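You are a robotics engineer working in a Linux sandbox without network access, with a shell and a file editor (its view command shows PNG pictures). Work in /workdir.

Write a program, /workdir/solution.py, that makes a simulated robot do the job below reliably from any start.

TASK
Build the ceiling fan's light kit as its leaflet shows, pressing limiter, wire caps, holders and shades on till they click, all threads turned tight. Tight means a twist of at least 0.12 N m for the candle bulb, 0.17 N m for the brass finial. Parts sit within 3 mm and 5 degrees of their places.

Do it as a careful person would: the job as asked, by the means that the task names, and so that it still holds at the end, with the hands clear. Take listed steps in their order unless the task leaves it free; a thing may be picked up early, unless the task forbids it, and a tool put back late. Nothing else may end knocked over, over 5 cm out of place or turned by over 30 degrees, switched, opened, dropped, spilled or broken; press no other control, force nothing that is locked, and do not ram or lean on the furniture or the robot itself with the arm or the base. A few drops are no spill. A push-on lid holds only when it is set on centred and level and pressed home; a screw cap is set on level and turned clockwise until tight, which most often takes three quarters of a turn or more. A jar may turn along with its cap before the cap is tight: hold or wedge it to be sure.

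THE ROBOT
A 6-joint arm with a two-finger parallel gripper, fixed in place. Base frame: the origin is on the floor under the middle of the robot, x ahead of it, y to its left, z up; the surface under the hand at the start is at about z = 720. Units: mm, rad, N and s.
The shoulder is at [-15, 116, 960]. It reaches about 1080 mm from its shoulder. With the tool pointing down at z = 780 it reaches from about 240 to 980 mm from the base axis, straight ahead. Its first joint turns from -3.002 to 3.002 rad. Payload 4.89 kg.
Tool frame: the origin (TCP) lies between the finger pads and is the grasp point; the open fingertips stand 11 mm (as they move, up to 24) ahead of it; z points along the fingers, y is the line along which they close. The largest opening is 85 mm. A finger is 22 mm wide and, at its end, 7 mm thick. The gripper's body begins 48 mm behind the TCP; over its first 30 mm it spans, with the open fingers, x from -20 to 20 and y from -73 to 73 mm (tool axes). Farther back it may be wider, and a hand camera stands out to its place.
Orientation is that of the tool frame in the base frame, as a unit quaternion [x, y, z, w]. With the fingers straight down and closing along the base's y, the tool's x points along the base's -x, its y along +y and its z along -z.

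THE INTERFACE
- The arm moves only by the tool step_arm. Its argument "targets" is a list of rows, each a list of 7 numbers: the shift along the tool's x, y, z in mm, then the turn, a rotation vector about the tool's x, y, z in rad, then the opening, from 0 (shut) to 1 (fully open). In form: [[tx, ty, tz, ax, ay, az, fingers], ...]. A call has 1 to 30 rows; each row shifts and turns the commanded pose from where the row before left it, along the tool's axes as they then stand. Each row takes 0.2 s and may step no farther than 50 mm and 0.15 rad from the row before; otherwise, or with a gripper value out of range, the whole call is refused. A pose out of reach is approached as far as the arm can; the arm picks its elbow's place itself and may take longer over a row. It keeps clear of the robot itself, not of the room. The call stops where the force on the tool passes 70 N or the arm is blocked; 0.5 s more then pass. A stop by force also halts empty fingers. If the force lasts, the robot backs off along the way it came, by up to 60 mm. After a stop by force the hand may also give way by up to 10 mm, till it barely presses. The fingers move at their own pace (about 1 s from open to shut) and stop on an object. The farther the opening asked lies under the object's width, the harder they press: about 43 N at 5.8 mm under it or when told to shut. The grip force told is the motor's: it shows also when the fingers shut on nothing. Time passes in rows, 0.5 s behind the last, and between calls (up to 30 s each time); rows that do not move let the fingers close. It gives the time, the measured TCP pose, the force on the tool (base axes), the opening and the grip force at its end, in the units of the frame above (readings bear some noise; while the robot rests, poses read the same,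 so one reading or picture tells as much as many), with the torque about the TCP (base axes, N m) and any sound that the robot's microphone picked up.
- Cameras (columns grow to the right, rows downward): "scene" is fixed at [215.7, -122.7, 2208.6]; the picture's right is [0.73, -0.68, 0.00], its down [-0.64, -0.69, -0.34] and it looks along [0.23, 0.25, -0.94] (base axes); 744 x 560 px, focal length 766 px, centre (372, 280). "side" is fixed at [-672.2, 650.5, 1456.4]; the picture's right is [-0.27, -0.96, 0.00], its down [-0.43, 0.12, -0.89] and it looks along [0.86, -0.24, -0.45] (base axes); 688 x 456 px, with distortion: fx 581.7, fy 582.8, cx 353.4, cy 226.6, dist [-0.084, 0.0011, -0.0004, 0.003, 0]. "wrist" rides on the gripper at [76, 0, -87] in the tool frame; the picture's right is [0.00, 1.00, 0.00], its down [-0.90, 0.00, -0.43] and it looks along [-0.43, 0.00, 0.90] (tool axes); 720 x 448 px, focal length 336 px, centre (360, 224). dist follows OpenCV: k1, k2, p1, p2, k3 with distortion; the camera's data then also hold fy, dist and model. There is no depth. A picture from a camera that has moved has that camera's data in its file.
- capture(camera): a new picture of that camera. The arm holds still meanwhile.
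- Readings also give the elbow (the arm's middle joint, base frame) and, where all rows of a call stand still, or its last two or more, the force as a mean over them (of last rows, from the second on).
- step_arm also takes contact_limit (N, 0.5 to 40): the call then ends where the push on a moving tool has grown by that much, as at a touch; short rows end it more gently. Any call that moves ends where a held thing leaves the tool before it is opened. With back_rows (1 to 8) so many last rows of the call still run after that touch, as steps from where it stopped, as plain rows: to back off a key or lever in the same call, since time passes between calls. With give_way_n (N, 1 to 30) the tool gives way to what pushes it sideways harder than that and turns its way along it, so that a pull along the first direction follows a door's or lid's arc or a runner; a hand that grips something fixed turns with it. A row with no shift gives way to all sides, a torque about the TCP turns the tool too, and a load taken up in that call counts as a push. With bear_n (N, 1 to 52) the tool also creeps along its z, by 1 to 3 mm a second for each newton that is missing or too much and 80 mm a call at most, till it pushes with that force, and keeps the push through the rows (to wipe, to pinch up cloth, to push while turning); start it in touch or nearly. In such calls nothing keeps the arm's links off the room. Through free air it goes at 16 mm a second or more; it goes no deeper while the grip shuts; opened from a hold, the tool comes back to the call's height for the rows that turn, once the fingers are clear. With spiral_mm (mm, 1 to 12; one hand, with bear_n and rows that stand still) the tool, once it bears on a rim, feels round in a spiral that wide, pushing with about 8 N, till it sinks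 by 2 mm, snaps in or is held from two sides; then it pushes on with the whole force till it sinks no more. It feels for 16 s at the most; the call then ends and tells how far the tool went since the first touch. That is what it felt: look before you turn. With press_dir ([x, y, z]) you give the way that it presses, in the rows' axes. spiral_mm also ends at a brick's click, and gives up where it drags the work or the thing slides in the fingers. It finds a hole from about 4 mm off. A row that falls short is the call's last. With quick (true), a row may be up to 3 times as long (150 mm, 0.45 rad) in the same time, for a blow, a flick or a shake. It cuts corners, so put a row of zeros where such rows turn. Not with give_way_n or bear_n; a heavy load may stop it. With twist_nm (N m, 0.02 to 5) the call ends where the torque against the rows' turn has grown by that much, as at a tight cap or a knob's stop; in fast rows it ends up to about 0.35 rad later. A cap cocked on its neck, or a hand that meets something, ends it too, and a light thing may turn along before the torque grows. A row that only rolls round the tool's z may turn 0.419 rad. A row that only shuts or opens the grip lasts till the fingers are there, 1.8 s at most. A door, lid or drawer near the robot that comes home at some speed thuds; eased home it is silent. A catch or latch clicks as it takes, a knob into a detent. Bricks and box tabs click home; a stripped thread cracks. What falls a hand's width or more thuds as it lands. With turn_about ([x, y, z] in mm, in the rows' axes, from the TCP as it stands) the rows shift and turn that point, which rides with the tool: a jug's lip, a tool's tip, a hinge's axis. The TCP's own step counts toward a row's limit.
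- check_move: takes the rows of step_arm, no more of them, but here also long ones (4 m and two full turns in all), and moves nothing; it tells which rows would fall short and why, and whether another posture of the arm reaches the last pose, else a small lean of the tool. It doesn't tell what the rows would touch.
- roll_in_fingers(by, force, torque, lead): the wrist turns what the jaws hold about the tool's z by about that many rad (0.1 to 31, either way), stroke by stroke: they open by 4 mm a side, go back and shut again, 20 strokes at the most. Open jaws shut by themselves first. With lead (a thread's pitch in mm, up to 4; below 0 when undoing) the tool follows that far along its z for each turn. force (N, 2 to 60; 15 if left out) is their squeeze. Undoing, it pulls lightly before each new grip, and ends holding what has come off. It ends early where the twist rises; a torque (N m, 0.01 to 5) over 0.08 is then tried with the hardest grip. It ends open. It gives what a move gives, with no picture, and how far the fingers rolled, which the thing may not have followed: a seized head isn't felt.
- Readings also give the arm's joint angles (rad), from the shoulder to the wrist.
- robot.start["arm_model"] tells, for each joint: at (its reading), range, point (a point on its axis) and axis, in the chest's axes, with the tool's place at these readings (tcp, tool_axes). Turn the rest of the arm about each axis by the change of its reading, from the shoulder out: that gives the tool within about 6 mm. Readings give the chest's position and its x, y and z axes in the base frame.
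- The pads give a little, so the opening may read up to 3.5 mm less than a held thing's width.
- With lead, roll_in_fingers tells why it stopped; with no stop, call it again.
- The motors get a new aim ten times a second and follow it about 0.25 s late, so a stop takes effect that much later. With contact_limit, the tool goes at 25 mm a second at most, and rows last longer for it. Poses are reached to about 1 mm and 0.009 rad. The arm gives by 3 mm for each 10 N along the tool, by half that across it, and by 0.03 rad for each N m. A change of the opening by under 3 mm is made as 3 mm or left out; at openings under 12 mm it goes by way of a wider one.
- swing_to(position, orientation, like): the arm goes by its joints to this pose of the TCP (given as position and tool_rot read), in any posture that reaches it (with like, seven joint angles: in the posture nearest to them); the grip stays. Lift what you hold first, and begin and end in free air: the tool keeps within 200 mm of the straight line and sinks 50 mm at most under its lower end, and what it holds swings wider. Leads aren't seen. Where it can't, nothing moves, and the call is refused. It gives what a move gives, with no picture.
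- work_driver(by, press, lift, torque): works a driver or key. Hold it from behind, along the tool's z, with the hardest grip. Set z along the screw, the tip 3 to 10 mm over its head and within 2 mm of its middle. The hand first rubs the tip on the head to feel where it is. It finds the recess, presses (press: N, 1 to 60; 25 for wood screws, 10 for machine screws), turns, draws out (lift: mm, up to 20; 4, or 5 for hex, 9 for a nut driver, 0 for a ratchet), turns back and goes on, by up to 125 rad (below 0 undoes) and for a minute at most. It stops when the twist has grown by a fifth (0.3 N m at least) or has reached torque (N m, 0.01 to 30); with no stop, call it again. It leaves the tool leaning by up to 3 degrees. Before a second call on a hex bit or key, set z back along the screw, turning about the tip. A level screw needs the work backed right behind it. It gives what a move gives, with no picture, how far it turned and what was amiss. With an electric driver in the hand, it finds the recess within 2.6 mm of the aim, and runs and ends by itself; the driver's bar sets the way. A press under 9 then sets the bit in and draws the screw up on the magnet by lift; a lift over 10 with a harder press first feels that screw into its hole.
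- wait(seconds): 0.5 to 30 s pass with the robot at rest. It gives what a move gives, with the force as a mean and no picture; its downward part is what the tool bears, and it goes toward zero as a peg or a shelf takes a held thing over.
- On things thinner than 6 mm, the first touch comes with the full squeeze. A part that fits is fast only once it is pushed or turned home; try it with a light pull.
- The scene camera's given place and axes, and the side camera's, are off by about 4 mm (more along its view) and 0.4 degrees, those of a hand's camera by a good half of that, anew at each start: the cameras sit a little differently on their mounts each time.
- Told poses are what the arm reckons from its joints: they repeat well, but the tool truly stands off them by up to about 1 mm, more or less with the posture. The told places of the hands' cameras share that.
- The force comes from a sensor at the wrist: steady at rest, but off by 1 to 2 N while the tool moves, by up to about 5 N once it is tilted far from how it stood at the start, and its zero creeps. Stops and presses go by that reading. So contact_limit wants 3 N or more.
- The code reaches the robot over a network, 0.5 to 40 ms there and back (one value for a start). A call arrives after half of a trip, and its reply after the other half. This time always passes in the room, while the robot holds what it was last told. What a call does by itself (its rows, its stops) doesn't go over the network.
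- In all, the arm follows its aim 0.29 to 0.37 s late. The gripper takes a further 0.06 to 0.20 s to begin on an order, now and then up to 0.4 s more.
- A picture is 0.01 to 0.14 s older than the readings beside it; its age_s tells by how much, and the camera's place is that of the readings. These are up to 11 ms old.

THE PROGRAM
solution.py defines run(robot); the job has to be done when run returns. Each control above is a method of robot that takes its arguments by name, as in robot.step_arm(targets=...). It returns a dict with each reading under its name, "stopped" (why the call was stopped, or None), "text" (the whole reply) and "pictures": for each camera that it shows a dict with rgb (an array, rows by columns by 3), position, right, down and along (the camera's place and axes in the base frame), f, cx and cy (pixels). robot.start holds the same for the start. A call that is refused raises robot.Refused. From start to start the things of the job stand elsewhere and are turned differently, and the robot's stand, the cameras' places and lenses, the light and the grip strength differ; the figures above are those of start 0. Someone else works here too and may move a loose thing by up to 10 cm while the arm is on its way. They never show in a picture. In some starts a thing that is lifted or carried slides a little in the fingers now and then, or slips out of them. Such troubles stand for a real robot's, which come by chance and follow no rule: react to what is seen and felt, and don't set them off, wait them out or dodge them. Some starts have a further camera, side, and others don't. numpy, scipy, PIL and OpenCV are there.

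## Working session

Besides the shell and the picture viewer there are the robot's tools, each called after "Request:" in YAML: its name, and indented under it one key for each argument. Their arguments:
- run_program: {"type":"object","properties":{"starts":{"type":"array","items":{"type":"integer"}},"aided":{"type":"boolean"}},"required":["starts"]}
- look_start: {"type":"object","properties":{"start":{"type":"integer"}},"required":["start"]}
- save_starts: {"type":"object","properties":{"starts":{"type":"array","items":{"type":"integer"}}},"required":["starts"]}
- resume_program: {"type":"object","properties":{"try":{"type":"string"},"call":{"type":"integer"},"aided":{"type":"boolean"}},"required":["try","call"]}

Start 0 reads:
time: 0.0
position: [379.1, 367.2, 1072.2]
tool_rot: [0.0, 1.0, 0.001, 0.001]
force: [0.0, 0.0, 0.0]
wrist_torque: [0.0, 0.0, 0.0]
opening: 85.1
grip_force: 0.1
joint angles: [0.576, -0.044, 0.0, 1.796, 1.754, 1.571, 0.576]
elbow: [41.1, -4.0, 1384.9]
chest position: [-0.0, 0.1, 960.0]
chest axes: [[1.0, 0.0, 0.0], [0.0, 1.0, 0.0], [0.0, 0.0, 1.0]]
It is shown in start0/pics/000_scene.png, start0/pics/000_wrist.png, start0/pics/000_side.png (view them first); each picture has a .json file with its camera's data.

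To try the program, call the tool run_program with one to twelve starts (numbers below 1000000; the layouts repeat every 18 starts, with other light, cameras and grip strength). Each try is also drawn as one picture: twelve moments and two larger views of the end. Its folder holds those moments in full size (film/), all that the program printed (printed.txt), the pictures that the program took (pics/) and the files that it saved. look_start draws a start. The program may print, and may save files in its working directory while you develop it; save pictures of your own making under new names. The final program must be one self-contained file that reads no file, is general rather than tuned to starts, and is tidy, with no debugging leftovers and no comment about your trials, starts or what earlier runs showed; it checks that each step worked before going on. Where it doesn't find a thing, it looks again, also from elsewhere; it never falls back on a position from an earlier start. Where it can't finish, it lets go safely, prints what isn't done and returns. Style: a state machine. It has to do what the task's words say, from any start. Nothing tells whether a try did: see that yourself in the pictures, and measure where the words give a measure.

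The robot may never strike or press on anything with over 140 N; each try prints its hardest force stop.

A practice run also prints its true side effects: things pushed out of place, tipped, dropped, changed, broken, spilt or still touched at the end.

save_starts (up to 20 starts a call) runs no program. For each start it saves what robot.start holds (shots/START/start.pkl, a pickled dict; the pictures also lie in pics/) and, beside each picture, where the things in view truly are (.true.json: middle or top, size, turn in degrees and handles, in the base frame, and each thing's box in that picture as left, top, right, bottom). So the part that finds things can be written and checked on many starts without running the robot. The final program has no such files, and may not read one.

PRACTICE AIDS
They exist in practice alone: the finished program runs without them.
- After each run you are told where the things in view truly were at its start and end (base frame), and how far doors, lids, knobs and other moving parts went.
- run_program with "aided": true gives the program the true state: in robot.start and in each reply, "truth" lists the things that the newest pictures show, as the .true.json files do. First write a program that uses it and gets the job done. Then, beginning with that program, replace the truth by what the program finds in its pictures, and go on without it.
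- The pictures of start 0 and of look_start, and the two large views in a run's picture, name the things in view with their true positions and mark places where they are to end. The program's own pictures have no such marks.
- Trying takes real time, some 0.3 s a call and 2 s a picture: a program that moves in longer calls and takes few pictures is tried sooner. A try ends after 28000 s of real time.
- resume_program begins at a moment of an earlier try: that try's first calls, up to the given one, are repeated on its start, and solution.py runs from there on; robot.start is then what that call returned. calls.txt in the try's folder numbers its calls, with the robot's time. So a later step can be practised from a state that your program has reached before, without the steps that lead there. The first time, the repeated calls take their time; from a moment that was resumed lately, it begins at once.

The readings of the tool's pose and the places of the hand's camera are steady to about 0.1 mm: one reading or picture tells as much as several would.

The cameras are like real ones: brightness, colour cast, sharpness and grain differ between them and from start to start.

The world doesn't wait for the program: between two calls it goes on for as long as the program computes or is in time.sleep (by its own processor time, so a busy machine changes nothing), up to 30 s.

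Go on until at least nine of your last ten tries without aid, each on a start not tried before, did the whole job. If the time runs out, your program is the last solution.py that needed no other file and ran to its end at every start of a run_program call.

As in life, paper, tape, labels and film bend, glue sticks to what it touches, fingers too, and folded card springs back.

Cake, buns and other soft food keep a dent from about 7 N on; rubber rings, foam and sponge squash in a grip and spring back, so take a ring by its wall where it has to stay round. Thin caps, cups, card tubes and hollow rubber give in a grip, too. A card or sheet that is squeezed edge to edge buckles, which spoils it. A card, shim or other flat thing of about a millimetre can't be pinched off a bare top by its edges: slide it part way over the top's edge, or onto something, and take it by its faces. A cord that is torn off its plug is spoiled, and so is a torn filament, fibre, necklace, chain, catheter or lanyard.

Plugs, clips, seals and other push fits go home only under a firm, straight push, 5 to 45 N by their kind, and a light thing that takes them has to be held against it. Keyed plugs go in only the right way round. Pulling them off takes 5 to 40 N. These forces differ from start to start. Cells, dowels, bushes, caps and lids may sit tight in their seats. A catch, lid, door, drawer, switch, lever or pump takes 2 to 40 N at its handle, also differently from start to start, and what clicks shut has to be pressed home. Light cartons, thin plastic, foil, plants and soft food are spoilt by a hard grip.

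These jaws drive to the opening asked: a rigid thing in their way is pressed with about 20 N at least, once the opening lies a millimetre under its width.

```bash
cd /workdir; ls -laR . | head -50; cat start0/pics/*.json; nproc; free -g; python3 -V; python3 -c "import cv2, scipy, numpy; print(cv2.__version__, scipy.__version__, numpy.__version__)"
```

```text
.:
total 16
drwxr-xr-x  4 agent agent 4096 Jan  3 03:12 .
drwxr-xr-x 22 root  root  4096 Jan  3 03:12 ..
drwxr-xr-x  2 agent agent 4096 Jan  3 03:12 pics
drwxr-xr-x  3 agent agent 4096 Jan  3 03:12 start0

./pics:
total 8
drwxr-xr-x 2 agent agent 4096 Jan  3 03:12 .
drwxr-xr-x 4 agent agent 4096 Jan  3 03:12 ..

./start0:
total 12
drwxr-xr-x 3 agent agent 4096 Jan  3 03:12 .
drwxr-xr-x 4 agent agent 4096 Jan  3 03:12 ..
drwxr-xr-x 2 agent agent 4096 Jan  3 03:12 pics

./start0/pics:
total 1416
drwxr-xr-x 2 agent agent   4096 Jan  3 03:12 .
drwxr-xr-x 3 agent agent   4096 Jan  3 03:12 ..
-rw-r--r-- 1 agent agent    197 Jan  1  1970 000_scene.json
-rw-r--r-- 1 agent agent 525084 Jan  1  1970 000_scene.png
-rw-r--r-- 1 agent agent    273 Jan  1  1970 000_side.json
-rw-r--r-- 1 agent agent 440192 Jan  1  1970 000_side.png
-rw-r--r-- 1 agent agent    192 Jan  1  1970 000_wrist.json
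-rw-r--r-- 1 agent agent 456654 Jan  1  1970 000_wrist.png
{"position": [215.7, -122.7, 2208.6], "right": [0.7324, -0.6809, 0.0], "down": [-0.6398, -0.6881, -0.3423], "along": [0.2331, 0.2507, -0.9396], "f": 765.9, "cx": 372.0, "cy": 280.0, "age_s": 0.073}{"position": [-672.2, 650.5, 1456.4], "right": [-0.2691, -0.9631, 0.0], "down": [-0.4316, 0.1206, -0.894], "along": [0.861, -0.2406, -0.4481], "f": 581.7, "cx": 353.4, "cy": 226.6, "fy": 582.8, "dist": [-0.084, 0.0011, -0.0004, 0.003, 0], "model": "radial", "age_s": 0.096}{"position": [303.3, 366.4, 1158.9], "right": [0.0011, 1.0, 0.0011], "down": [0.9015, -0.0015, 0.4327], "along": [0.4327, 0.0006, -0.9015], "f": 336.3, "cx": 360.0, "cy": 224.0, "age_s": 0.03}2
               total        used        free      shared  buff/cache   available
Mem:               3           0           3           0           0           3
Swap:              0           0           0
Python 3.13.15
4.12.0 1.16.1 2.3.5
```

View /workdir/start0/pics/000_scene.png

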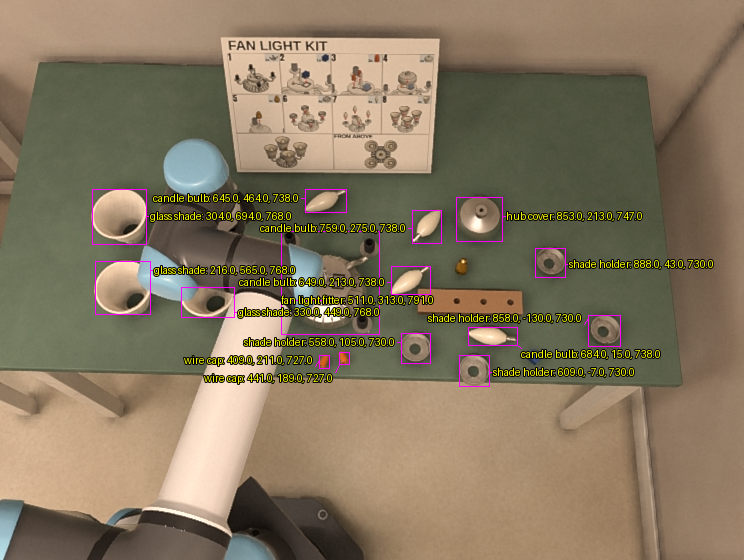

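View /workdir/start0/pics/000_wrist.png

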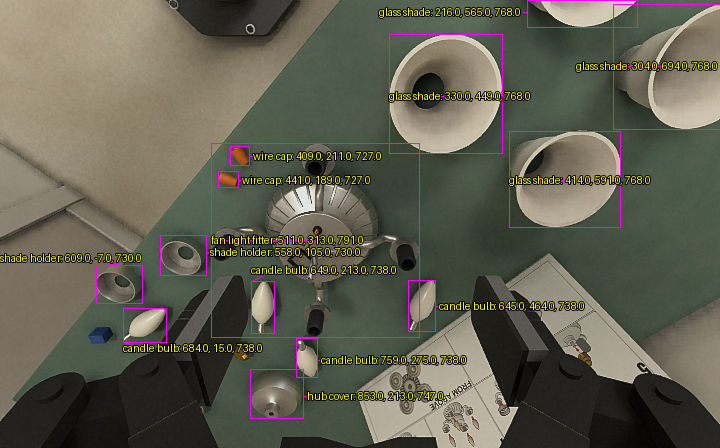

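View /workdir/start0/pics/000_side.png

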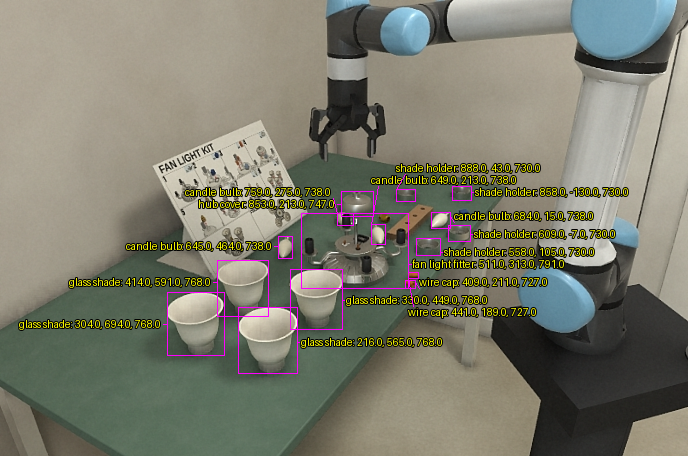

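Request:
save_starts:
  starts: [0,1,2,3,4,5,6,7,8,9,10,11,12,13,14,15,16,17]

```text
shots/0: start.pkl, pics/000_scene.true.json, pics/000_wrist.true.json, pics/000_side.true.json
shots/1: start.pkl, pics/000_scene.true.json, pics/000_wrist.true.json, pics/000_side.true.json
shots/2: start.pkl, pics/000_scene.true.json, pics/000_wrist.true.json, pics/000_side.true.json
shots/3: start.pkl, pics/000_scene.true.json, pics/000_wrist.true.json, pics/000_side.true.json
shots/4: start.pkl, pics/000_scene.true.json, pics/000_wrist.true.json, pics/000_side.true.json
shots/5: start.pkl, pics/000_scene.true.json, pics/000_wrist.true.json, pics/000_side.true.json
shots/6: start.pkl, pics/000_scene.true.json, pics/000_wrist.true.json, pics/000_side.true.json
shots/7: start.pkl, pics/000_scene.true.json, pics/000_wrist.true.json, pics/000_side.true.json
shots/8: start.pkl, pics/000_scene.true.json, pics/000_wrist.true.json, pics/000_side.true.json
shots/9: start.pkl, pics/000_scene.true.json, pics/000_wrist.true.json, pics/000_side.true.json
shots/10: start.pkl, pics/000_scene.true.json, pics/000_wrist.true.json, pics/000_side.true.json
shots/11: start.pkl, pics/000_scene.true.json, pics/000_wrist.true.json, pics/000_side.true.json
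shots/12: start.pkl, pics/000_scene.true.json, pics/000_wrist.true.json, pics/000_side.true.json
shots/13: start.pkl, pics/000_scene.true.json, pics/000_wrist.true.json, pics/000_side.true.json
shots/14: start.pkl, pics/000_scene.true.json, pics/000_wrist.true.json, pics/000_side.true.json
shots/15: start.pkl, pics/000_scene.true.json, pics/000_wrist.true.json, pics/000_side.true.json
shots/16: start.pkl, pics/000_scene.true.json, pics/000_wrist.true.json, pics/000_side.true.json
shots/17: start.pkl, pics/000_scene.true.json, pics/000_wrist.true.json, pics/000_side.true.json
```

```bash
cd /workdir; ls -R shots | head -40; cat shots/0/pics/*scene.true.json
```

```text
shots:
0
1
10
11
12
13
14
15
16
17
2
3
4
5
6
7
8
9

shots/0:
pics
start.pkl

shots/0/pics:
000_scene.json
000_scene.png
000_scene.true.json
000_side.json
000_side.png
000_side.true.json
000_wrist.json
000_wrist.png
000_wrist.true.json

shots/1:
pics
start.pkl

shots/1/pics:
{"time_s": 0.0, "things": [{"name": "fan light fitter", "centre": [511.0, 313.0, 791.0], "size": [196.0, 196.0, 142.0], "yaw": -49.0, "tilt": 0, "foot_top_z": [720.0, 862.0], "box": [281, 231, 379, 334]}, {"name": "hub cover", "centre": [853.0, 213.0, 747.0], "size": [94.0, 94.0, 54.0], "yaw": 170.0, "tilt": 0, "foot_top_z": [720.0, 774.0], "handles": [[853.0, 213.0, 768.0]], "box": [456, 197, 502, 241]}, {"name": "shade holder", "centre": [558.0, 105.0, 730.0], "size": [59.0, 59.0, 20.0], "yaw": -49.0, "tilt": 0, "foot_top_z": [720.0, 740.0], "box": [401, 333, 430, 363]}, {"name": "candle bulb", "centre": [645.0, 464.0, 738.0], "size": [35.0, 35.0, 95.0], "yaw": 163.0, "tilt": 95, "foot_top_z": [716.0, 759.0], "box": [305, 189, 346, 212]}, {"name": "glass shade", "centre": [304.0, 694.0, 768.0], "size": [108.0, 108.0, 96.0], "yaw": -138.0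, "tilt": 0, "foot_top_z": [720.0, 816.0], "handles": [[273.0, 729.0, 808.0]], "box": [92, 189, 146, 244]}, {"name": "shade holder", "centre": [609.0, -7.0, 730.0], "size": [59.0, 59.0, 20.0], "yaw": -41.0, "tilt": 0, "foot_top_z": [720.0, 740.0], "box": [459, 355, 489, 386]}, {"name": "candle bulb", "centre": [649.0, 213.0, 738.0], "size": [35.0, 35.0, 95.0], "yaw": 171.0, "tilt": 95, "foot_top_z": [716.0, 759.0], "box": [391, 266, 430, 294]}, {"name": "glass shade", "centre": [414.0, 591.0, 768.0], "size": [108.0, 108.0, 96.0], "yaw": 175.0, "tilt": 0, "foot_top_z": [720.0, 816.0], "handles": [[418.0, 637.0, 808.0]]}, {"name": "shade holder", "centre": [858.0, -130.0, 730.0], "size": [59.0, 59.0, 20.0], "yaw": -92.0, "tilt": 0, "foot_top_z": [720.0, 740.0], "box": [588, 315, 620, 346]}, {"name": "candle bulb", "centre": [759.0, 275.0, 738.0], "size": [35.0, 35.0, 95.0], "yaw": 9.0, "tilt": 95, "foot_top_z": [716.0, 759.0], "box": [412, 210, 441, 243]}, {"name": "glass shade", "centre": [330.0, 449.0, 768.0], "size": [108.0, 108.0, 96.0], "yaw": -42.0, "tilt": 0, "foot_top_z": [720.0, 816.0], "handles": [[298.0, 415.0, 808.0]], "box": [181, 287, 234, 317]}, {"name": "shade holder", "centre": [888.0, 43.0, 730.0], "size": [59.0, 59.0, 20.0], "yaw": 15.0, "tilt": 0, "foot_top_z": [720.0, 740.0], "box": [535, 248, 565, 277]}, {"name": "candle bulb", "centre": [684.0, 15.0, 738.0], "size": [35.0, 35.0, 95.0], "yaw": 127.0, "tilt": 95, "foot_top_z": [716.0, 759.0], "box": [468, 327, 517, 345]}, {"name": "glass shade", "centre": [216.0, 565.0, 768.0], "size": [108.0, 108.0, 96.0], "yaw": 152.0, "tilt": 0, "foot_top_z": [720.0, 816.0], "handles": [[238.0, 607.0, 808.0]], "box": [95, 261, 150, 314]}, {"name": "wire cap", "centre": [409.0, 211.0, 727.0], "size": [15.0, 15.0, 22.0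], "yaw": 26.0, "tilt": 96, "foot_top_z": [718.0, 736.0], "box": [319, 355, 329, 368]}, {"name": "wire cap", "centre": [441.0, 189.0, 727.0], "size": [15.0, 15.0, 22.0], "yaw": 64.0, "tilt": 96, "foot_top_z": [718.0, 736.0], "box": [339, 352, 349, 364]}]}
```

```bash
cd /workdir; python3 -c "
import pickle, json, numpy as np
s=pickle.load(open('shots/0/start.pkl','rb'))
for k,v in s.items():
    if k=='pictures':
        for c,p in v.items(): print(c,{kk:(vv.shape if kk=='rgb' else vv) for kk,vv in p.items()})
    else: print(k, v)
import glob
for i in range(18):
    s=pickle.load(open(f'shots/{i}/start.pkl','rb'))
    print(i, s['position'], s['tool_rot'], {c:(p['rgb'].shape, p['f'], p.get('dist'), np.round(p['position'])) for c,p in s['pictures'].items()})
"
python3 -c "
import json
for i in range(18):
    d={}
    for c in ['scene','wrist','side']:
        try: t=json.load(open(f'/workdir/shots/{i}/pics/000_{c}.true.json'))
        except: continue
        for th in t['things']: d[(th['name'],tuple(th['centre']))]=th
    print(i, len(d), sorted(set(k[0] for k in d)))
"

```

```text
stopped None
text time: 0.0
position: [379.1, 367.2, 1072.2]
tool_rot: [0.0, 1.0, 0.001, 0.001]
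force: [0.0, 0.0, 0.0]
wrist_torque: [0.0, 0.0, 0.0]
opening: 85.1
grip_force: 0.1
joint angles: [0.576, -0.044, 0.0, 1.796, 1.754, 1.571, 0.576]
elbow: [41.1, -4.0, 1384.9]
chest position: [-0.0, 0.1, 960.0]
chest axes: [[1.0, 0.0, 0.0], [0.0, 1.0, 0.0], [0.0, 0.0, 1.0]]
time 0.0
position [379.1, 367.2, 1072.2]
tool_rot [0.0, 1.0, 0.001, 0.001]
force [0.0, 0.0, 0.0]
wrist_torque [0.0, 0.0, 0.0]
opening 85.1
grip_force 0.1
joint angles [0.576, -0.044, 0.0, 1.796, 1.754, 1.571, 0.576]
elbow [41.1, -4.0, 1384.9]
chest position [-0.0, 0.1, 960.0]
chest axes [[1.0, 0.0, 0.0], [0.0, 1.0, 0.0], [0.0, 0.0, 1.0]]
scene {'position': array([ 215.7, -122.7, 2208.6]), 'right': array([ 0.7324, -0.6809,  0.    ]), 'down': array([-0.6398, -0.6881, -0.3423]), 'along': array([ 0.2331,  0.2507, -0.9396]), 'f': 765.9, 'cx': 372.0, 'cy': 280.0, 'age_s': 0.073, 'rgb': (560, 744, 3)}
wrist {'position': array([ 303.3,  366.4, 1158.9]), 'right': array([0.0011, 1.    , 0.0011]), 'down': array([ 0.9015, -0.0015,  0.4327]), 'along': array([ 4.327e-01,  6.000e-04, -9.015e-01]), 'f': 336.3, 'cx': 360.0, 'cy': 224.0, 'age_s': 0.03, 'rgb': (448, 720, 3)}
side {'position': array([-672.2,  650.5, 1456.4]), 'right': array([-0.2691, -0.9631,  0.    ]), 'down': array([-0.4316,  0.1206, -0.894 ]), 'along': array([ 0.861 , -0.2406, -0.4481]), 'f': 581.7, 'cx': 353.4, 'cy': 226.6, 'fy': 582.8, 'dist': array([-0.084 ,  0.0011, -0.0004,  0.003 ,  0.    ]), 'model': 'radial', 'age_s': 0.096, 'rgb': (456, 688, 3)}
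arm_model {'at': [0.57648, -0.04363, 0.0, 1.79507, 1.75371, 1.5708, 0.57666], 'range': [[-2.96706, 2.96706], [-1.65806, 1.95477], [0.0, 0.0], [0.03491, 2.86234], [-1.15192, 4.76475], [-2.96706, 2.96706], [-3.05433, 3.05433]], 'point': [[60.0, 0.0, 0.0], [-15.2, 115.7, 0.0], [-15.2, 115.7, 0.0], [40.6, -4.2, 424.6], [363.9, 205.9, 354.2], [294.7, 312.4, 354.2], [378.7, 367.0, 254.4]], 'axis': [[0.0, 0.0, 1.0], [-0.545, 0.8384, 0.0], [0.0, 0.0, 0.0], [-0.545, 0.8384, 0.0], [0.545, -0.8384, 0.0], [-0.8384, -0.545, -0.0022], [0.0018, 0.0012, -1.0]], 'slides': [False, False, False, False, False, False, False], 'tcp': [379.0, 367.2, 112.3], 'tool_axes': [[-1.0, 0.0003, -0.0018], [0.0003, 1.0, 0.0012], [0.0018, 0.0012, -1.0]]}
0 [379.1, 367.2, 1072.2] [0.0, 1.0, 0.001, 0.001] {'scene': ((560, 744, 3), 765.9, None, array([ 216., -123., 2209.])), 'wrist': ((448, 720, 3), 336.3, None, array([ 303.,  366., 1159.])), 'side': ((456, 688, 3), 581.7, array([-0.084 ,  0.0011, -0.0004,  0.003 ,  0.    ]), array([-672.,  650., 1456.]))}
1 [533.2, 41.8, 1075.1] [0.0, 1.0, 0.0, 0.0] {'scene': ((560, 744, 3), 564.2, None, array([ 459., -299., 1900.])), 'wrist': ((448, 720, 3), 336.3, None, array([ 458.,   41., 1162.])), 'side': ((456, 688, 3), 564.5, array([-0.084 ,  0.0011, -0.0004,  0.003 ,  0.    ]), array([-273.,  587., 1192.]))}
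2 [541.7, 245.9, 1061.7] [-0.001, 1.0, 0.0, 0.001] {'scene': ((560, 744, 3), 769.3, None, array([ 693.,  357., 2261.])), 'wrist': ((448, 720, 3), 336.3, None, array([ 466.,  245., 1148.])), 'side': ((456, 688, 3), 581.7, array([-0.084 ,  0.0011, -0.0004,  0.003 ,  0.    ]), array([ 276., -101., 2261.]))}
3 [490.5, 401.7, 1038.8] [0.001, 1.0, 0.0, -0.001] {'scene': ((560, 744, 3), 688.4, None, array([ 658.,  589., 2196.])), 'wrist': ((448, 720, 3), 336.3, None, array([ 415.,  401., 1126.])), 'side': ((456, 688, 3), 573.0, array([-0.084 ,  0.0011, -0.0004,  0.003 ,  0.    ]), array([-406.,  460., 1223.]))}
4 [499.8, -25.3, 994.5] [-0.001, 1.0, -0.001, 0.0] {'scene': ((560, 744, 3), 456.6, None, array([ 499.,  -68., 2020.])), 'wrist': ((448, 720, 3), 336.3, None, array([ 424.,  -26., 1081.])), 'side': ((456, 688, 3), 581.7, array([-0.084 ,  0.0011, -0.0004,  0.003 ,  0.    ]), array([-139.,  399., 1794.]))}
5 [451.1, -112.4, 1056.6] [0.0, 1.0, 0.0, 0.0] {'scene': ((560, 744, 3), 607.7, None, array([ 357.,   20., 1960.])), 'wrist': ((448, 720, 3), 336.3, None, array([ 376., -113., 1143.])), 'side': ((456, 688, 3), 568.3, array([-0.084 ,  0.0011, -0.0004,  0.003 ,  0.    ]), array([-367.,  719., 1314.]))}
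6 [605.5, 155.8, 1029.2] [0.001, 1.0, 0.0, 0.001] {'scene': ((560, 744, 3), 574.7, None, array([ 529.,  -70., 1948.])), 'wrist': ((448, 720, 3), 336.3, None, array([ 530.,  155., 1116.])), 'side': ((456, 688, 3), 512.1, array([-0.084 ,  0.0011, -0.0004,  0.003 ,  0.    ]), array([  43.,  917., 1338.]))}
7 [439.9, 407.6, 994.2] [0.001, 1.0, 0.0, -0.001] {'scene': ((560, 744, 3), 587.6, None, array([ 701.,  514., 1873.])), 'wrist': ((448, 720, 3), 336.3, None, array([ 365.,  407., 1081.])), 'side': ((456, 688, 3), 552.8, array([-0.084 ,  0.0011, -0.0004,  0.003 ,  0.    ]), array([-353.,  657., 1223.]))}
8 [325.5, 506.2, 997.5] [-0.001, 1.0, 0.0, 0.0] {'scene': ((560, 744, 3), 627.7, None, array([ 376.,   77., 1931.])), 'wrist': ((448, 720, 3), 336.3, None, array([ 250.,  505., 1084.])), 'side': ((456, 688, 3), 553.4, array([-0.084 ,  0.0011, -0.0004,  0.003 ,  0.    ]), array([-354.,  685., 1171.]))}
9 [632.7, 81.1, 1088.2] [0.0, 1.0, 0.0, 0.001] {'scene': ((560, 744, 3), 559.5, None, array([ 842.,  300., 1894.])), 'wrist': ((448, 720, 3), 336.3, None, array([ 557.,   80., 1175.])), 'side': ((456, 688, 3), 581.7, array([-0.084 ,  0.0011, -0.0004,  0.003 ,  0.    ]), array([-313.,  510., 1133.]))}
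10 [409.3, -337.5, 1080.1] [0.0, 1.0, 0.0, 0.0] {'scene': ((560, 744, 3), 520.9, None, array([ 453.,  -70., 1965.])), 'wrist': ((448, 720, 3), 336.3, None, array([ 334., -338., 1167.])), 'side': ((456, 688, 3), 534.4, array([-0.084 ,  0.0011, -0.0004,  0.003 ,  0.    ]), array([-398.,  476., 1130.]))}
11 [424.1, -98.2, 1075.4] [0.0, 1.0, 0.0, 0.0] {'scene': ((560, 744, 3), 626.0, None, array([  81.,  279., 1895.])), 'wrist': ((448, 720, 3), 336.3, None, array([ 349.,  -99., 1162.])), 'side': ((456, 688, 3), 546.8, array([-0.084 ,  0.0011, -0.0004,  0.003 ,  0.    ]), array([-283.,  768., 1343.]))}
12 [407.0, 174.9, 1082.7] [0.0, 1.0, -0.001, 0.0] {'scene': ((560, 744, 3), 574.2, None, array([ 231.,  296., 1895.])), 'wrist': ((448, 720, 3), 336.3, None, array([ 332.,  174., 1169.])), 'side': ((456, 688, 3), 581.7, array([-0.084 ,  0.0011, -0.0004,  0.003 ,  0.    ]), array([-697.,  467., 1446.]))}
13 [468.4, -345.1, 1005.1] [0.0, 1.0, 0.0, 0.0] {'scene': ((560, 744, 3), 670.0, None, array([ 393., -180., 1904.])), 'wrist': ((448, 720, 3), 336.3, None, array([ 393., -346., 1092.])), 'side': ((456, 688, 3), 581.7, array([-0.084 ,  0.0011, -0.0004,  0.003 ,  0.    ]), array([-251.,  686., 1154.]))}
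14 [618.8, 174.1, 1055.4] [0.0, 1.0, 0.0, 0.0] {'scene': ((560, 744, 3), 575.8, None, array([ 831.,  360., 1925.])), 'wrist': ((448, 720, 3), 336.3, None, array([ 543.,  173., 1142.])), 'side': ((456, 688, 3), 529.8, array([-0.084 ,  0.0011, -0.0004,  0.003 ,  0.    ]), array([-262.,  576., 1340.]))}
15 [518.1, 278.6, 1034.6] [0.0, 1.0, 0.0, 0.0] {'scene': ((560, 744, 3), 584.6, None, array([ 586.,  -52., 1894.])), 'wrist': ((448, 720, 3), 336.3, None, array([ 443.,  278., 1121.])), 'side': ((456, 688, 3), 581.7, array([-0.084 ,  0.0011, -0.0004,  0.003 ,  0.    ]), array([-545.,  617., 1413.]))}
16 [340.5, 428.8, 1022.8] [-0.001, 1.0, 0.0, 0.0] {'scene': ((560, 744, 3), 496.3, None, array([ 740., -482., 1601.])), 'wrist': ((448, 720, 3), 336.3, None, array([ 265.,  428., 1110.])), 'side': ((456, 688, 3), 518.6, array([-0.084 ,  0.0011, -0.0004,  0.003 ,  0.    ]), array([-386.,  470., 1318.]))}
17 [472.5, -231.7, 1037.0] [0.0, 1.0, 0.0, 0.0] {'scene': ((560, 744, 3), 655.8, None, array([ 452.,   68., 1956.])), 'wrist': ((448, 720, 3), 336.3, None, array([ 397., -232., 1124.])), 'side': ((456, 688, 3), 581.7, array([-0.084 ,  0.0011, -0.0004,  0.003 ,  0.    ]), array([-138.,  926., 1102.]))}
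0 16 ['candle bulb', 'fan light fitter', 'glass shade', 'hub cover', 'shade holder', 'wire cap']
1 16 ['candle bulb', 'fan light fitter', 'glass shade', 'hub cover', 'shade holder', 'wire cap']
2 16 ['candle bulb', 'fan light fitter', 'glass shade', 'hub cover', 'shade holder', 'wire cap']
3 16 ['candle bulb', 'fan light fitter', 'glass shade', 'hub cover', 'shade holder', 'wire cap']
4 16 ['candle bulb', 'fan light fitter', 'glass shade', 'hub cover', 'shade holder', 'wire cap']
5 16 ['candle bulb', 'fan light fitter', 'glass shade', 'hub cover', 'shade holder', 'wire cap']
6 16 ['candle bulb', 'fan light fitter', 'glass shade', 'hub cover', 'shade holder', 'wire cap']
7 16 ['candle bulb', 'fan light fitter', 'glass shade', 'hub cover', 'shade holder', 'wire cap']
8 16 ['candle bulb', 'fan light fitter', 'glass shade', 'hub cover', 'shade holder', 'wire cap']
9 16 ['candle bulb', 'fan light fitter', 'glass shade', 'hub cover', 'shade holder', 'wire cap']
10 16 ['candle bulb', 'fan light fitter', 'glass shade', 'hub cover', 'shade holder', 'wire cap']
11 16 ['candle bulb', 'fan light fitter', 'glass shade', 'hub cover', 'shade holder', 'wire cap']
12 16 ['candle bulb', 'fan light fitter', 'glass shade', 'hub cover', 'shade holder', 'wire cap']
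13 16 ['candle bulb', 'fan light fitter', 'glass shade', 'hub cover', 'shade holder', 'wire cap']
14 16 ['candle bulb', 'fan light fitter', 'glass shade', 'hub cover', 'shade holder', 'wire cap']
15 16 ['candle bulb', 'fan light fitter', 'glass shade', 'hub cover', 'shade holder', 'wire cap']
16 16 ['candle bulb', 'fan light fitter', 'glass shade', 'hub cover', 'shade holder', 'wire cap']
17 16 ['candle bulb', 'fan light fitter', 'glass shade', 'hub cover', 'shade holder', 'wire cap']
```

```bash
cd /workdir; mkdir -p v; python3 -c "
from PIL import Image
ims=[Image.open(f'shots/{i}/pics/000_scene.png').convert('RGB').resize((660,496)) for i in range(18)]
for k in range(3):
    M=Image.new('RGB',(660*3,496*2))
    for j in range(6): M.paste(ims[k*6+j],((j%3)*660,(j//3)*496))
    M.save(f'v/scenes{k}.png')
"
```

```text
(no output)
```

View /workdir/v/scenes0.png

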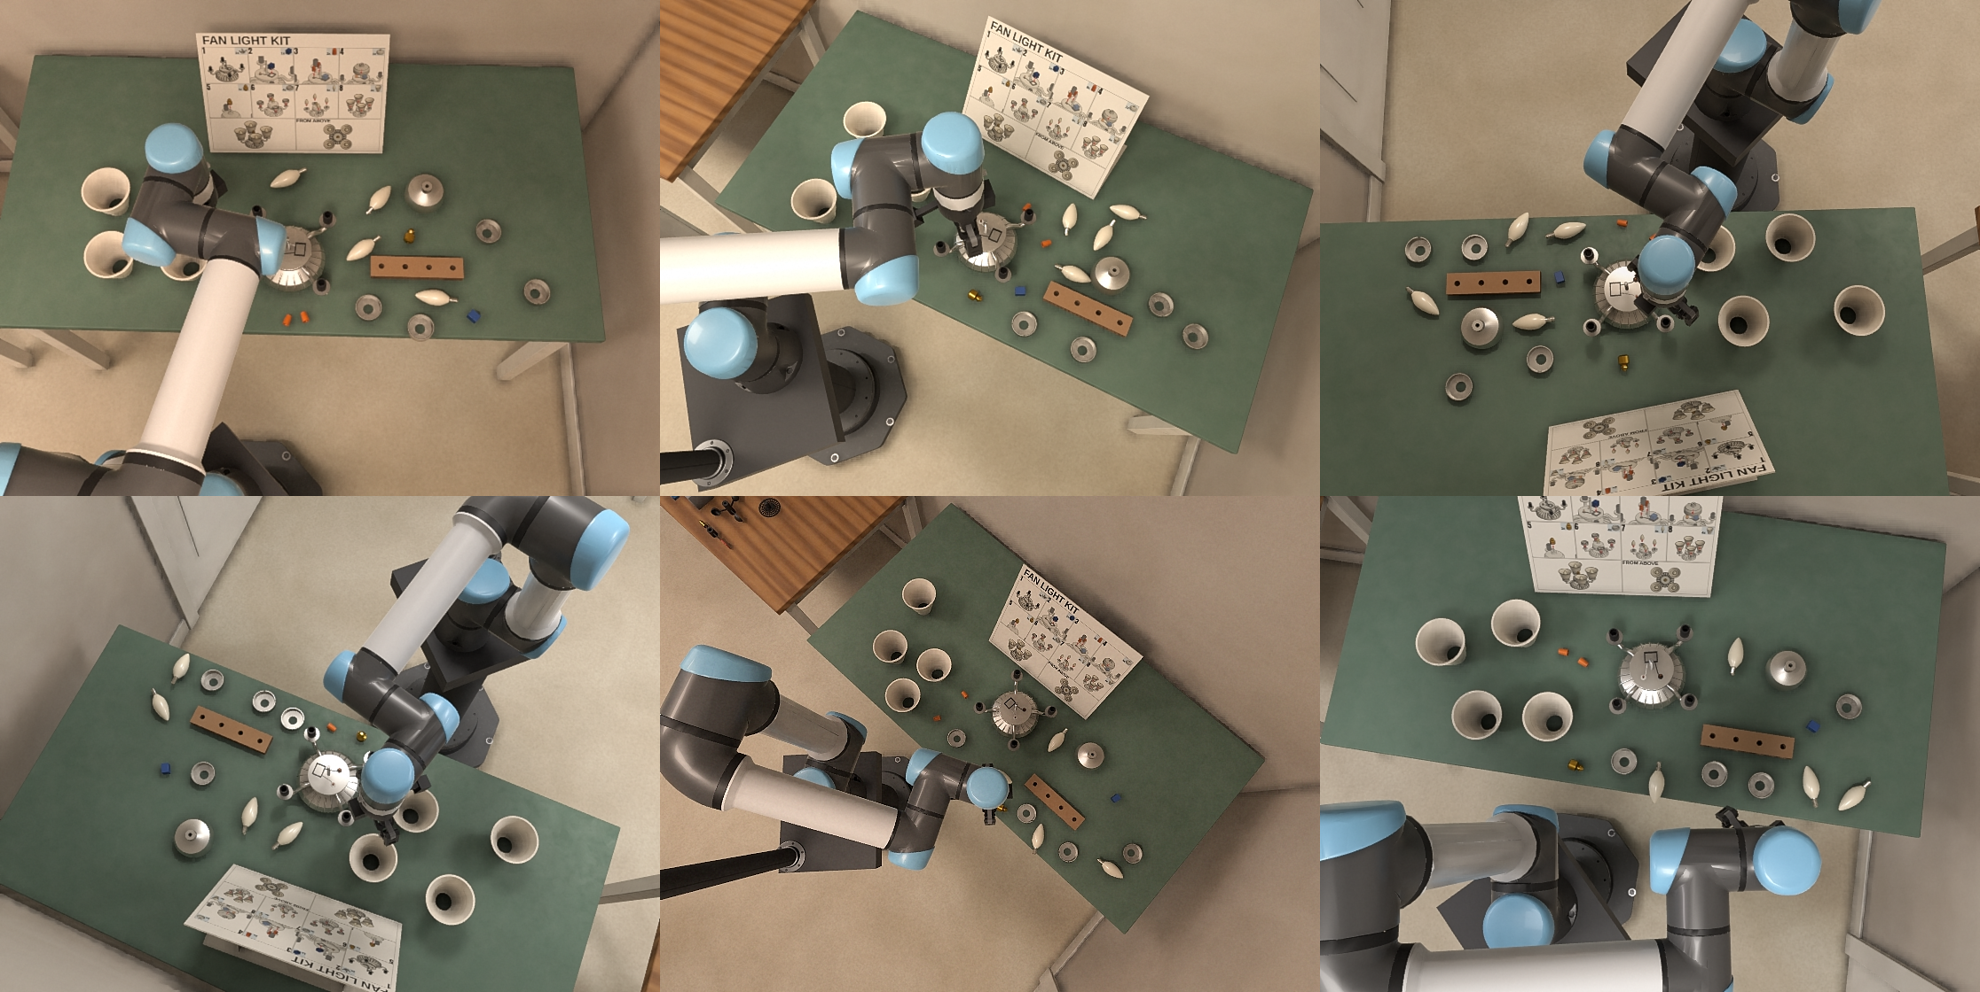

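View /workdir/v/scenes1.png

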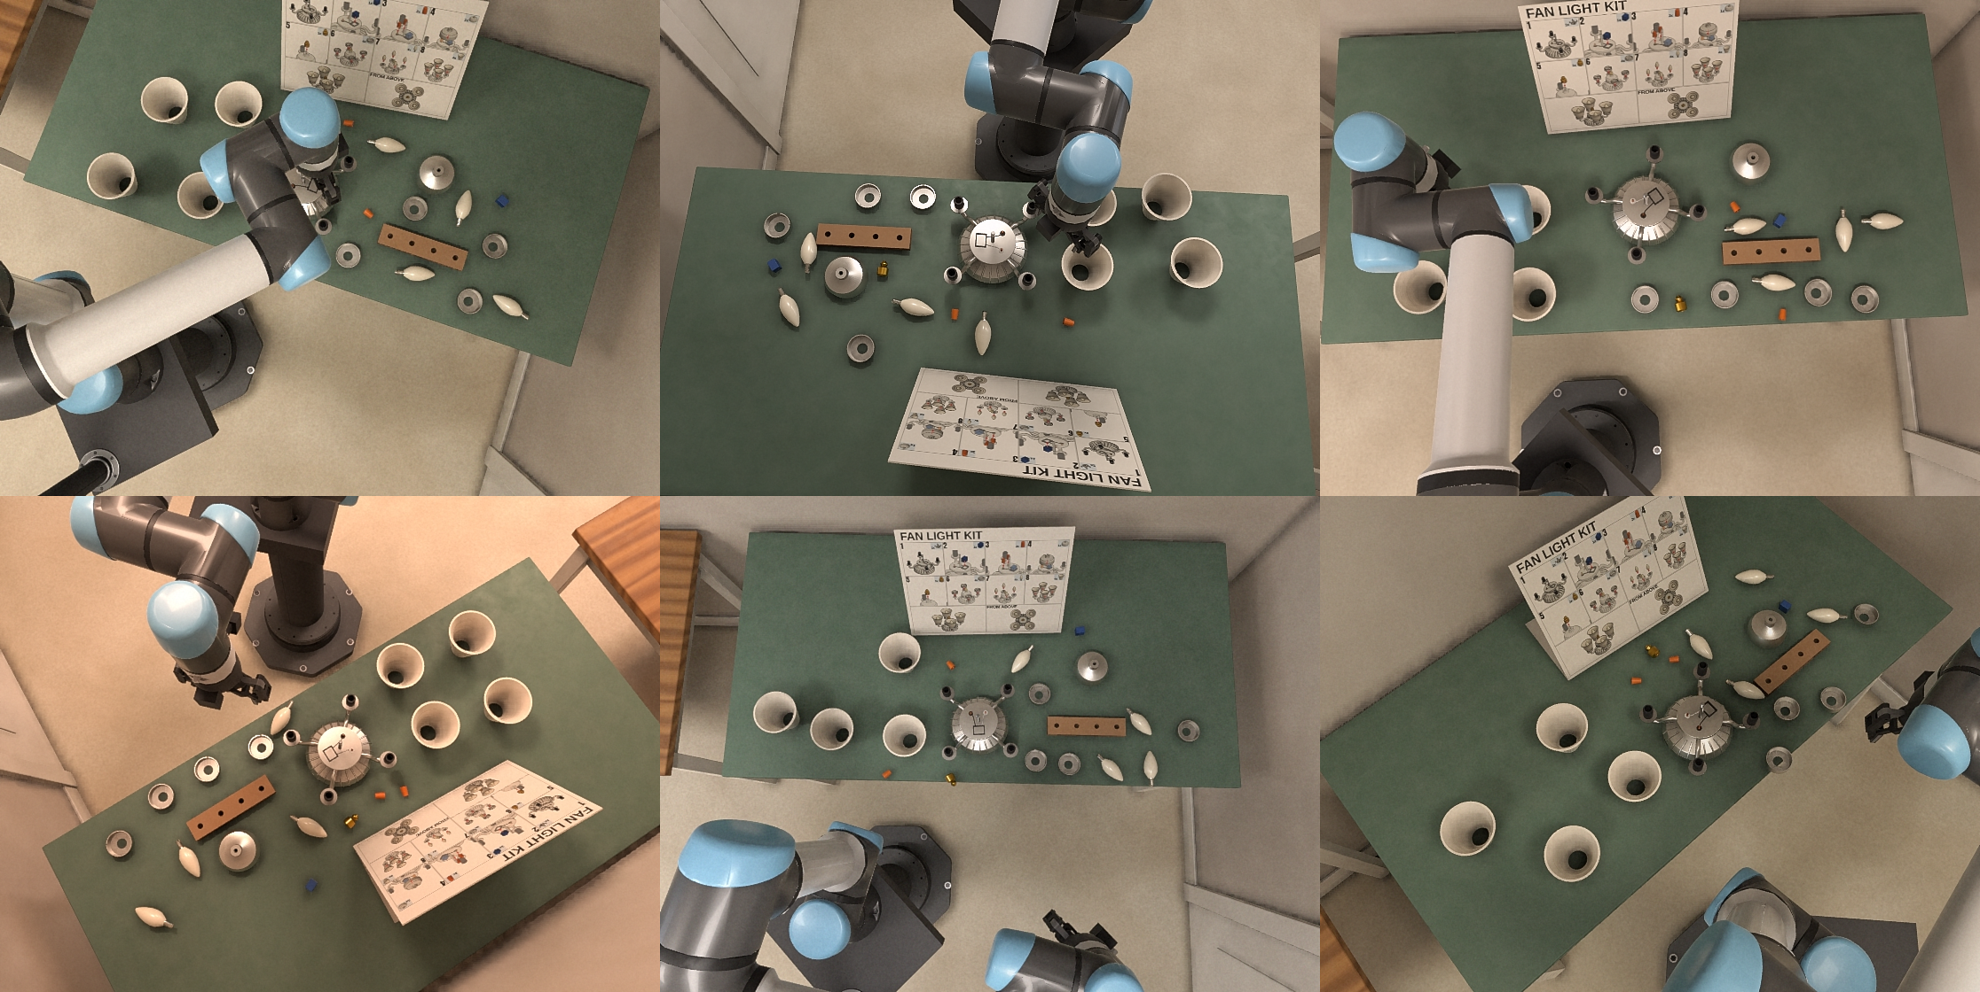

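View /workdir/v/scenes2.png

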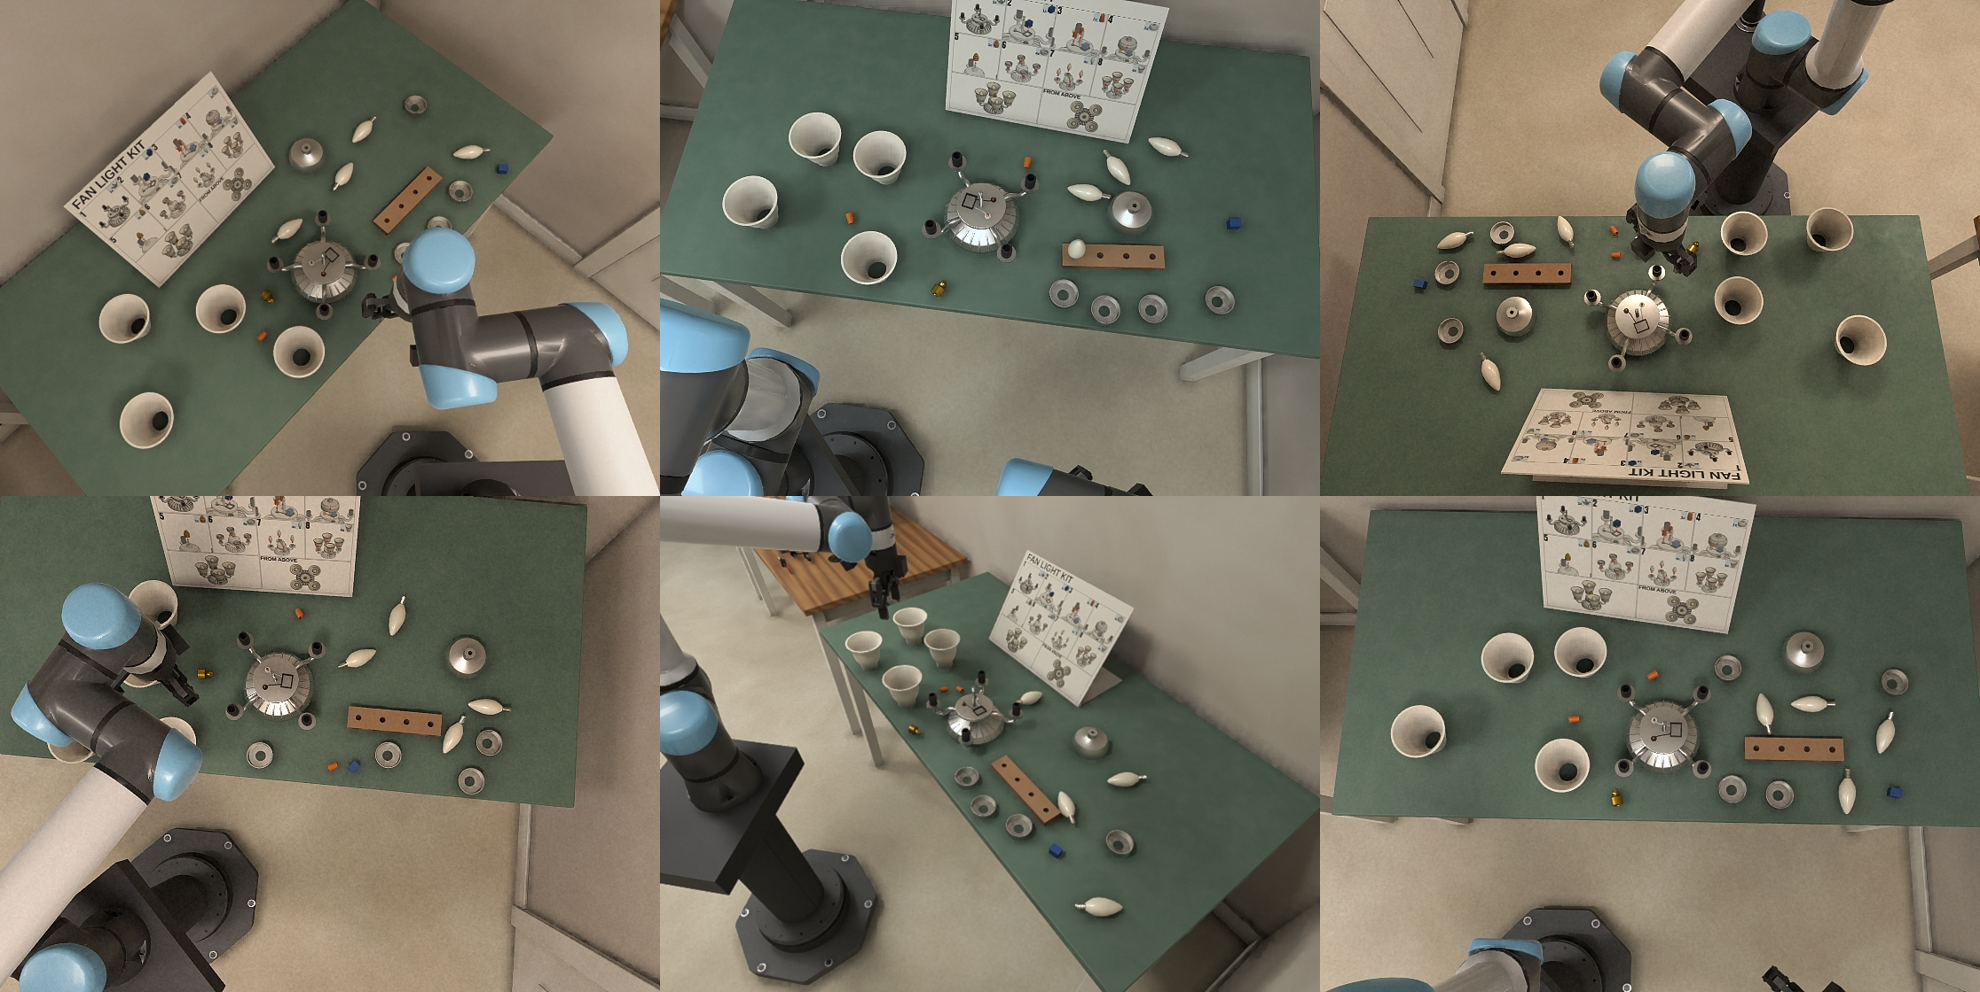

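```bash
cd /workdir; python3 -c "
import json, numpy as np
for i in range(18):
    d={}
    for c in ['scene','wrist','side']:
        try: t=json.load(open(f'/workdir/shots/{i}/pics/000_{c}.true.json'))
        except: continue
        for th in t['things']: d[(th['name'],tuple(th['centre']))]=th
    f=[v for k,v in d.items() if k[0]=='fan light fitter'][0]
    print(i,'fitter',f['centre'],f['yaw'],f['foot_top_z'], 'r=%.0f'%np.hypot(*f['centre'][:2]))
    s=''
    for k,v in sorted(d.items()):
        if k[0]=='fan light fitter': continue
        c=v['centre']
        s+=' %s(%.0f@%.0f'%(k[0].split()[-1],np.hypot(c[0],c[1]),np.degrees(np.arctan2(c[1],c[0])))+(',t%d'%v['tilt'] if v['tilt'] else '')+')'
    print('   ',s)
"

```

```text
0 fitter [511.0, 313.0, 791.0] -49.0 [720.0, 862.0] r=599
     bulb(795@36,t95) bulb(683@18,t95) bulb(684@1,t95) bulb(807@20,t95) shade(605@69) shade(758@66) shade(557@54) shade(722@55) cover(879@14) holder(568@11) holder(609@-1) holder(868@-9) holder(889@3) cap(460@27,t96) cap(480@23,t96)
1 fitter [602.0, 127.0, 791.0] -43.0 [720.0, 862.0] r=615
     bulb(775@-2,t94) bulb(829@8,t95) bulb(890@3,t95) bulb(973@5,t95) shade(411@54) shade(408@25) shade(656@51) shade(574@33) cover(863@-4) holder(627@-9) holder(755@-16) holder(957@-10) holder(1020@-15) cap(756@14,t96) cap(749@6,t96)
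2 fitter [549.0, 156.0, 791.0] -44.0 [720.0, 862.0] r=571
     bulb(544@-5,t95) bulb(631@-12,t95) bulb(741@4,t95) bulb(893@-11,t95) shade(407@56) shade(602@66) shade(426@32) shade(579@42) cover(828@-2) holder(733@-13) holder(796@8) holder(845@-18) holder(951@2) cap(427@15,t96) cap(440@4,t96)
3 fitter [523.0, 241.0, 791.0] -45.0 [720.0, 862.0] r=576
     bulb(744@26,t95) bulb(777@19,t95) bulb(795@-13,t95) bulb(859@-7,t95) shade(575@71) shade(542@47) shade(718@58) shade(683@43) cover(912@16) holder(552@6) holder(601@-1) holder(716@-10) holder(813@8) cap(402@45,t96) cap(478@14,t96)
4 fitter [594.0, 244.0, 791.0] 129.0 [720.0, 862.0] r=642
     bulb(536@5,t95) bulb(664@-14,t95) bulb(744@12,t95) bulb(896@-16,t95) shade(506@65) shade(388@50) shade(703@64) shade(524@48) cover(832@6) holder(439@23) holder(620@-7) holder(762@-15) holder(957@-13) cap(419@35,t96) cap(539@36,t96)
5 fitter [548.0, 281.0, 791.0] 57.0 [720.0, 862.0] r=616
     bulb(416@10,t95) bulb(702@-12,t95) bulb(759@15,t95) bulb(784@-16,t95) shade(452@67) shade(632@71) shade(440@47) shade(647@56) cover(816@7) holder(409@22) holder(528@1) holder(601@-7) holder(872@-3) cap(613@47,t96) cap(595@43,t96)
6 fitter [588.0, 208.0, 791.0] -48.0 [720.0, 862.0] r=624
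     bulb(736@-7,t95) bulb(840@15,t95) bulb(933@-16,t95) bulb(905@-0,t95) shade(455@64) shade(460@37) shade(646@54) shade(687@39) cover(891@6) holder(607@1) holder(802@3) holder(841@-14) holder(938@-7) cap(703@7,t96) cap(816@22,t96)
7 fitter [507.0, 310.0, 791.0] -46.0 [720.0, 862.0] r=594
     bulb(782@34,t95) bulb(782@22,t95) bulb(821@3,t95) bulb(934@7,t95) shade(518@71) shade(672@70) shade(490@53) shade(626@51) cover(804@10) holder(557@12) holder(638@2) holder(836@-4) holder(912@18) cap(736@48,t96) cap(761@29,t96)
8 fitter [590.0, 289.0, 791.0] -12.0 [720.0, 862.0] r=657
     bulb(656@-2,t95) bulb(716@8,t95) bulb(850@-4,t95) bulb(927@-7,t95) shade(524@73) shade(678@66) shade(439@49) shade(612@49) cover(848@13) holder(469@20) holder(566@4) holder(712@-9) holder(783@-14) cap(624@-8,t96) cap(745@12,t96)
9 fitter [629.0, 276.0, 791.0] -45.0 [720.0, 862.0] r=687
     bulb(590@12,t95) bulb(848@17,t95) bulb(944@-0,t95) bulb(1084@-2,t95) shade(596@60) shade(555@42) shade(762@55) shade(713@41) cover(907@7) holder(664@8) holder(737@-1) holder(830@-7) holder(961@-10) cap(816@33,t96) cap(807@29,t96)
10 fitter [603.0, 123.0, 791.0] -131.0 [720.0, 862.0] r=615
     bulb(802@-15,t95) bulb(837@12,t95) bulb(897@-18,t95) bulb(937@-10,t95) shade(548@64) shade(480@48) shade(491@27) shade(696@34) cover(938@2) holder(648@-5) holder(714@-10) holder(785@5) holder(1038@-16) cap(388@31,t96) cap(731@24,t96)
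11 fitter [559.0, 205.0, 791.0] -45.0 [720.0, 862.0] r=595
     bulb(667@9,t94) bulb(798@15,t95) bulb(877@-6,t94) bulb(975@5,t95) shade(505@61) shade(708@67) shade(528@39) shade(706@44) cover(827@3) holder(494@3) holder(616@1) holder(657@-9) holder(901@-12) cap(756@28,t96) cap(779@20,t96)
12 fitter [594.0, 311.0, 791.0] -45.0 [720.0, 862.0] r=670
     bulb(804@30,t95) bulb(883@17,t95) bulb(910@-5,t95) bulb(1003@11,t95) shade(723@69) shade(535@43) shade(880@58) shade(724@48) cover(974@21) holder(640@10) holder(697@2) holder(795@-3) holder(1056@3) cap(636@46,t96) cap(589@14,t96)
13 fitter [670.0, 200.0, 791.0] 124.0 [720.0, 862.0] r=699
     bulb(769@1) bulb(892@7,t94) bulb(978@7,t95) bulb(1098@4,t95) shade(570@58) shade(488@29) shade(717@47) shade(700@36) cover(925@1) holder(700@-3) holder(753@-9) holder(837@-12) holder(970@-14) cap(578@40,t96) cap(863@16,t96)
14 fitter [703.0, 190.0, 791.0] 67.0 [720.0, 862.0] r=728
     bulb(679@-8,t95) bulb(805@-10,t95) bulb(920@-17,t95) bulb(1022@2,t95) shade(440@56) shade(457@30) shade(699@55) shade(616@32) cover(897@-1) holder(562@7) holder(812@-14) holder(970@-13) holder(1031@-6) cap(585@-2,t96) cap(627@3,t96)
15 fitter [660.0, 220.0, 791.0] -47.0 [720.0, 862.0] r=696
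     bulb(851@10,t95) bulb(902@-8,t95) bulb(990@10,t95) bulb(1003@-7,t95) shade(464@57) shade(476@32) shade(628@43) shade(759@42) cover(1030@-0) holder(543@13) holder(752@-5) holder(882@-15) holder(958@-11) cap(638@0,t96) cap(869@22,t96)
16 fitter [559.0, 347.0, 791.0] -45.0 [720.0, 862.0] r=658
     bulb(835@34,t95) bulb(829@7,t94) bulb(903@-8,t95) bulb(985@12,t95) shade(577@72) shade(754@68) shade(532@49) shade(725@55) cover(929@20) holder(596@15) holder(635@7) holder(719@3) holder(941@2) cap(644@47,t96) cap(684@44,t96)
17 fitter [665.0, 240.0, 791.0] -45.0 [720.0, 862.0] r=707
     bulb(867@8,t95) bulb(868@-8,t95) bulb(951@4,t95) bulb(1019@-5,t95) shade(652@62) shade(567@35) shade(783@47) shade(807@36) cover(1034@9) holder(691@5) holder(752@-2) holder(909@16) holder(1114@-1) cap(684@36,t96) cap(826@26,t96)
```

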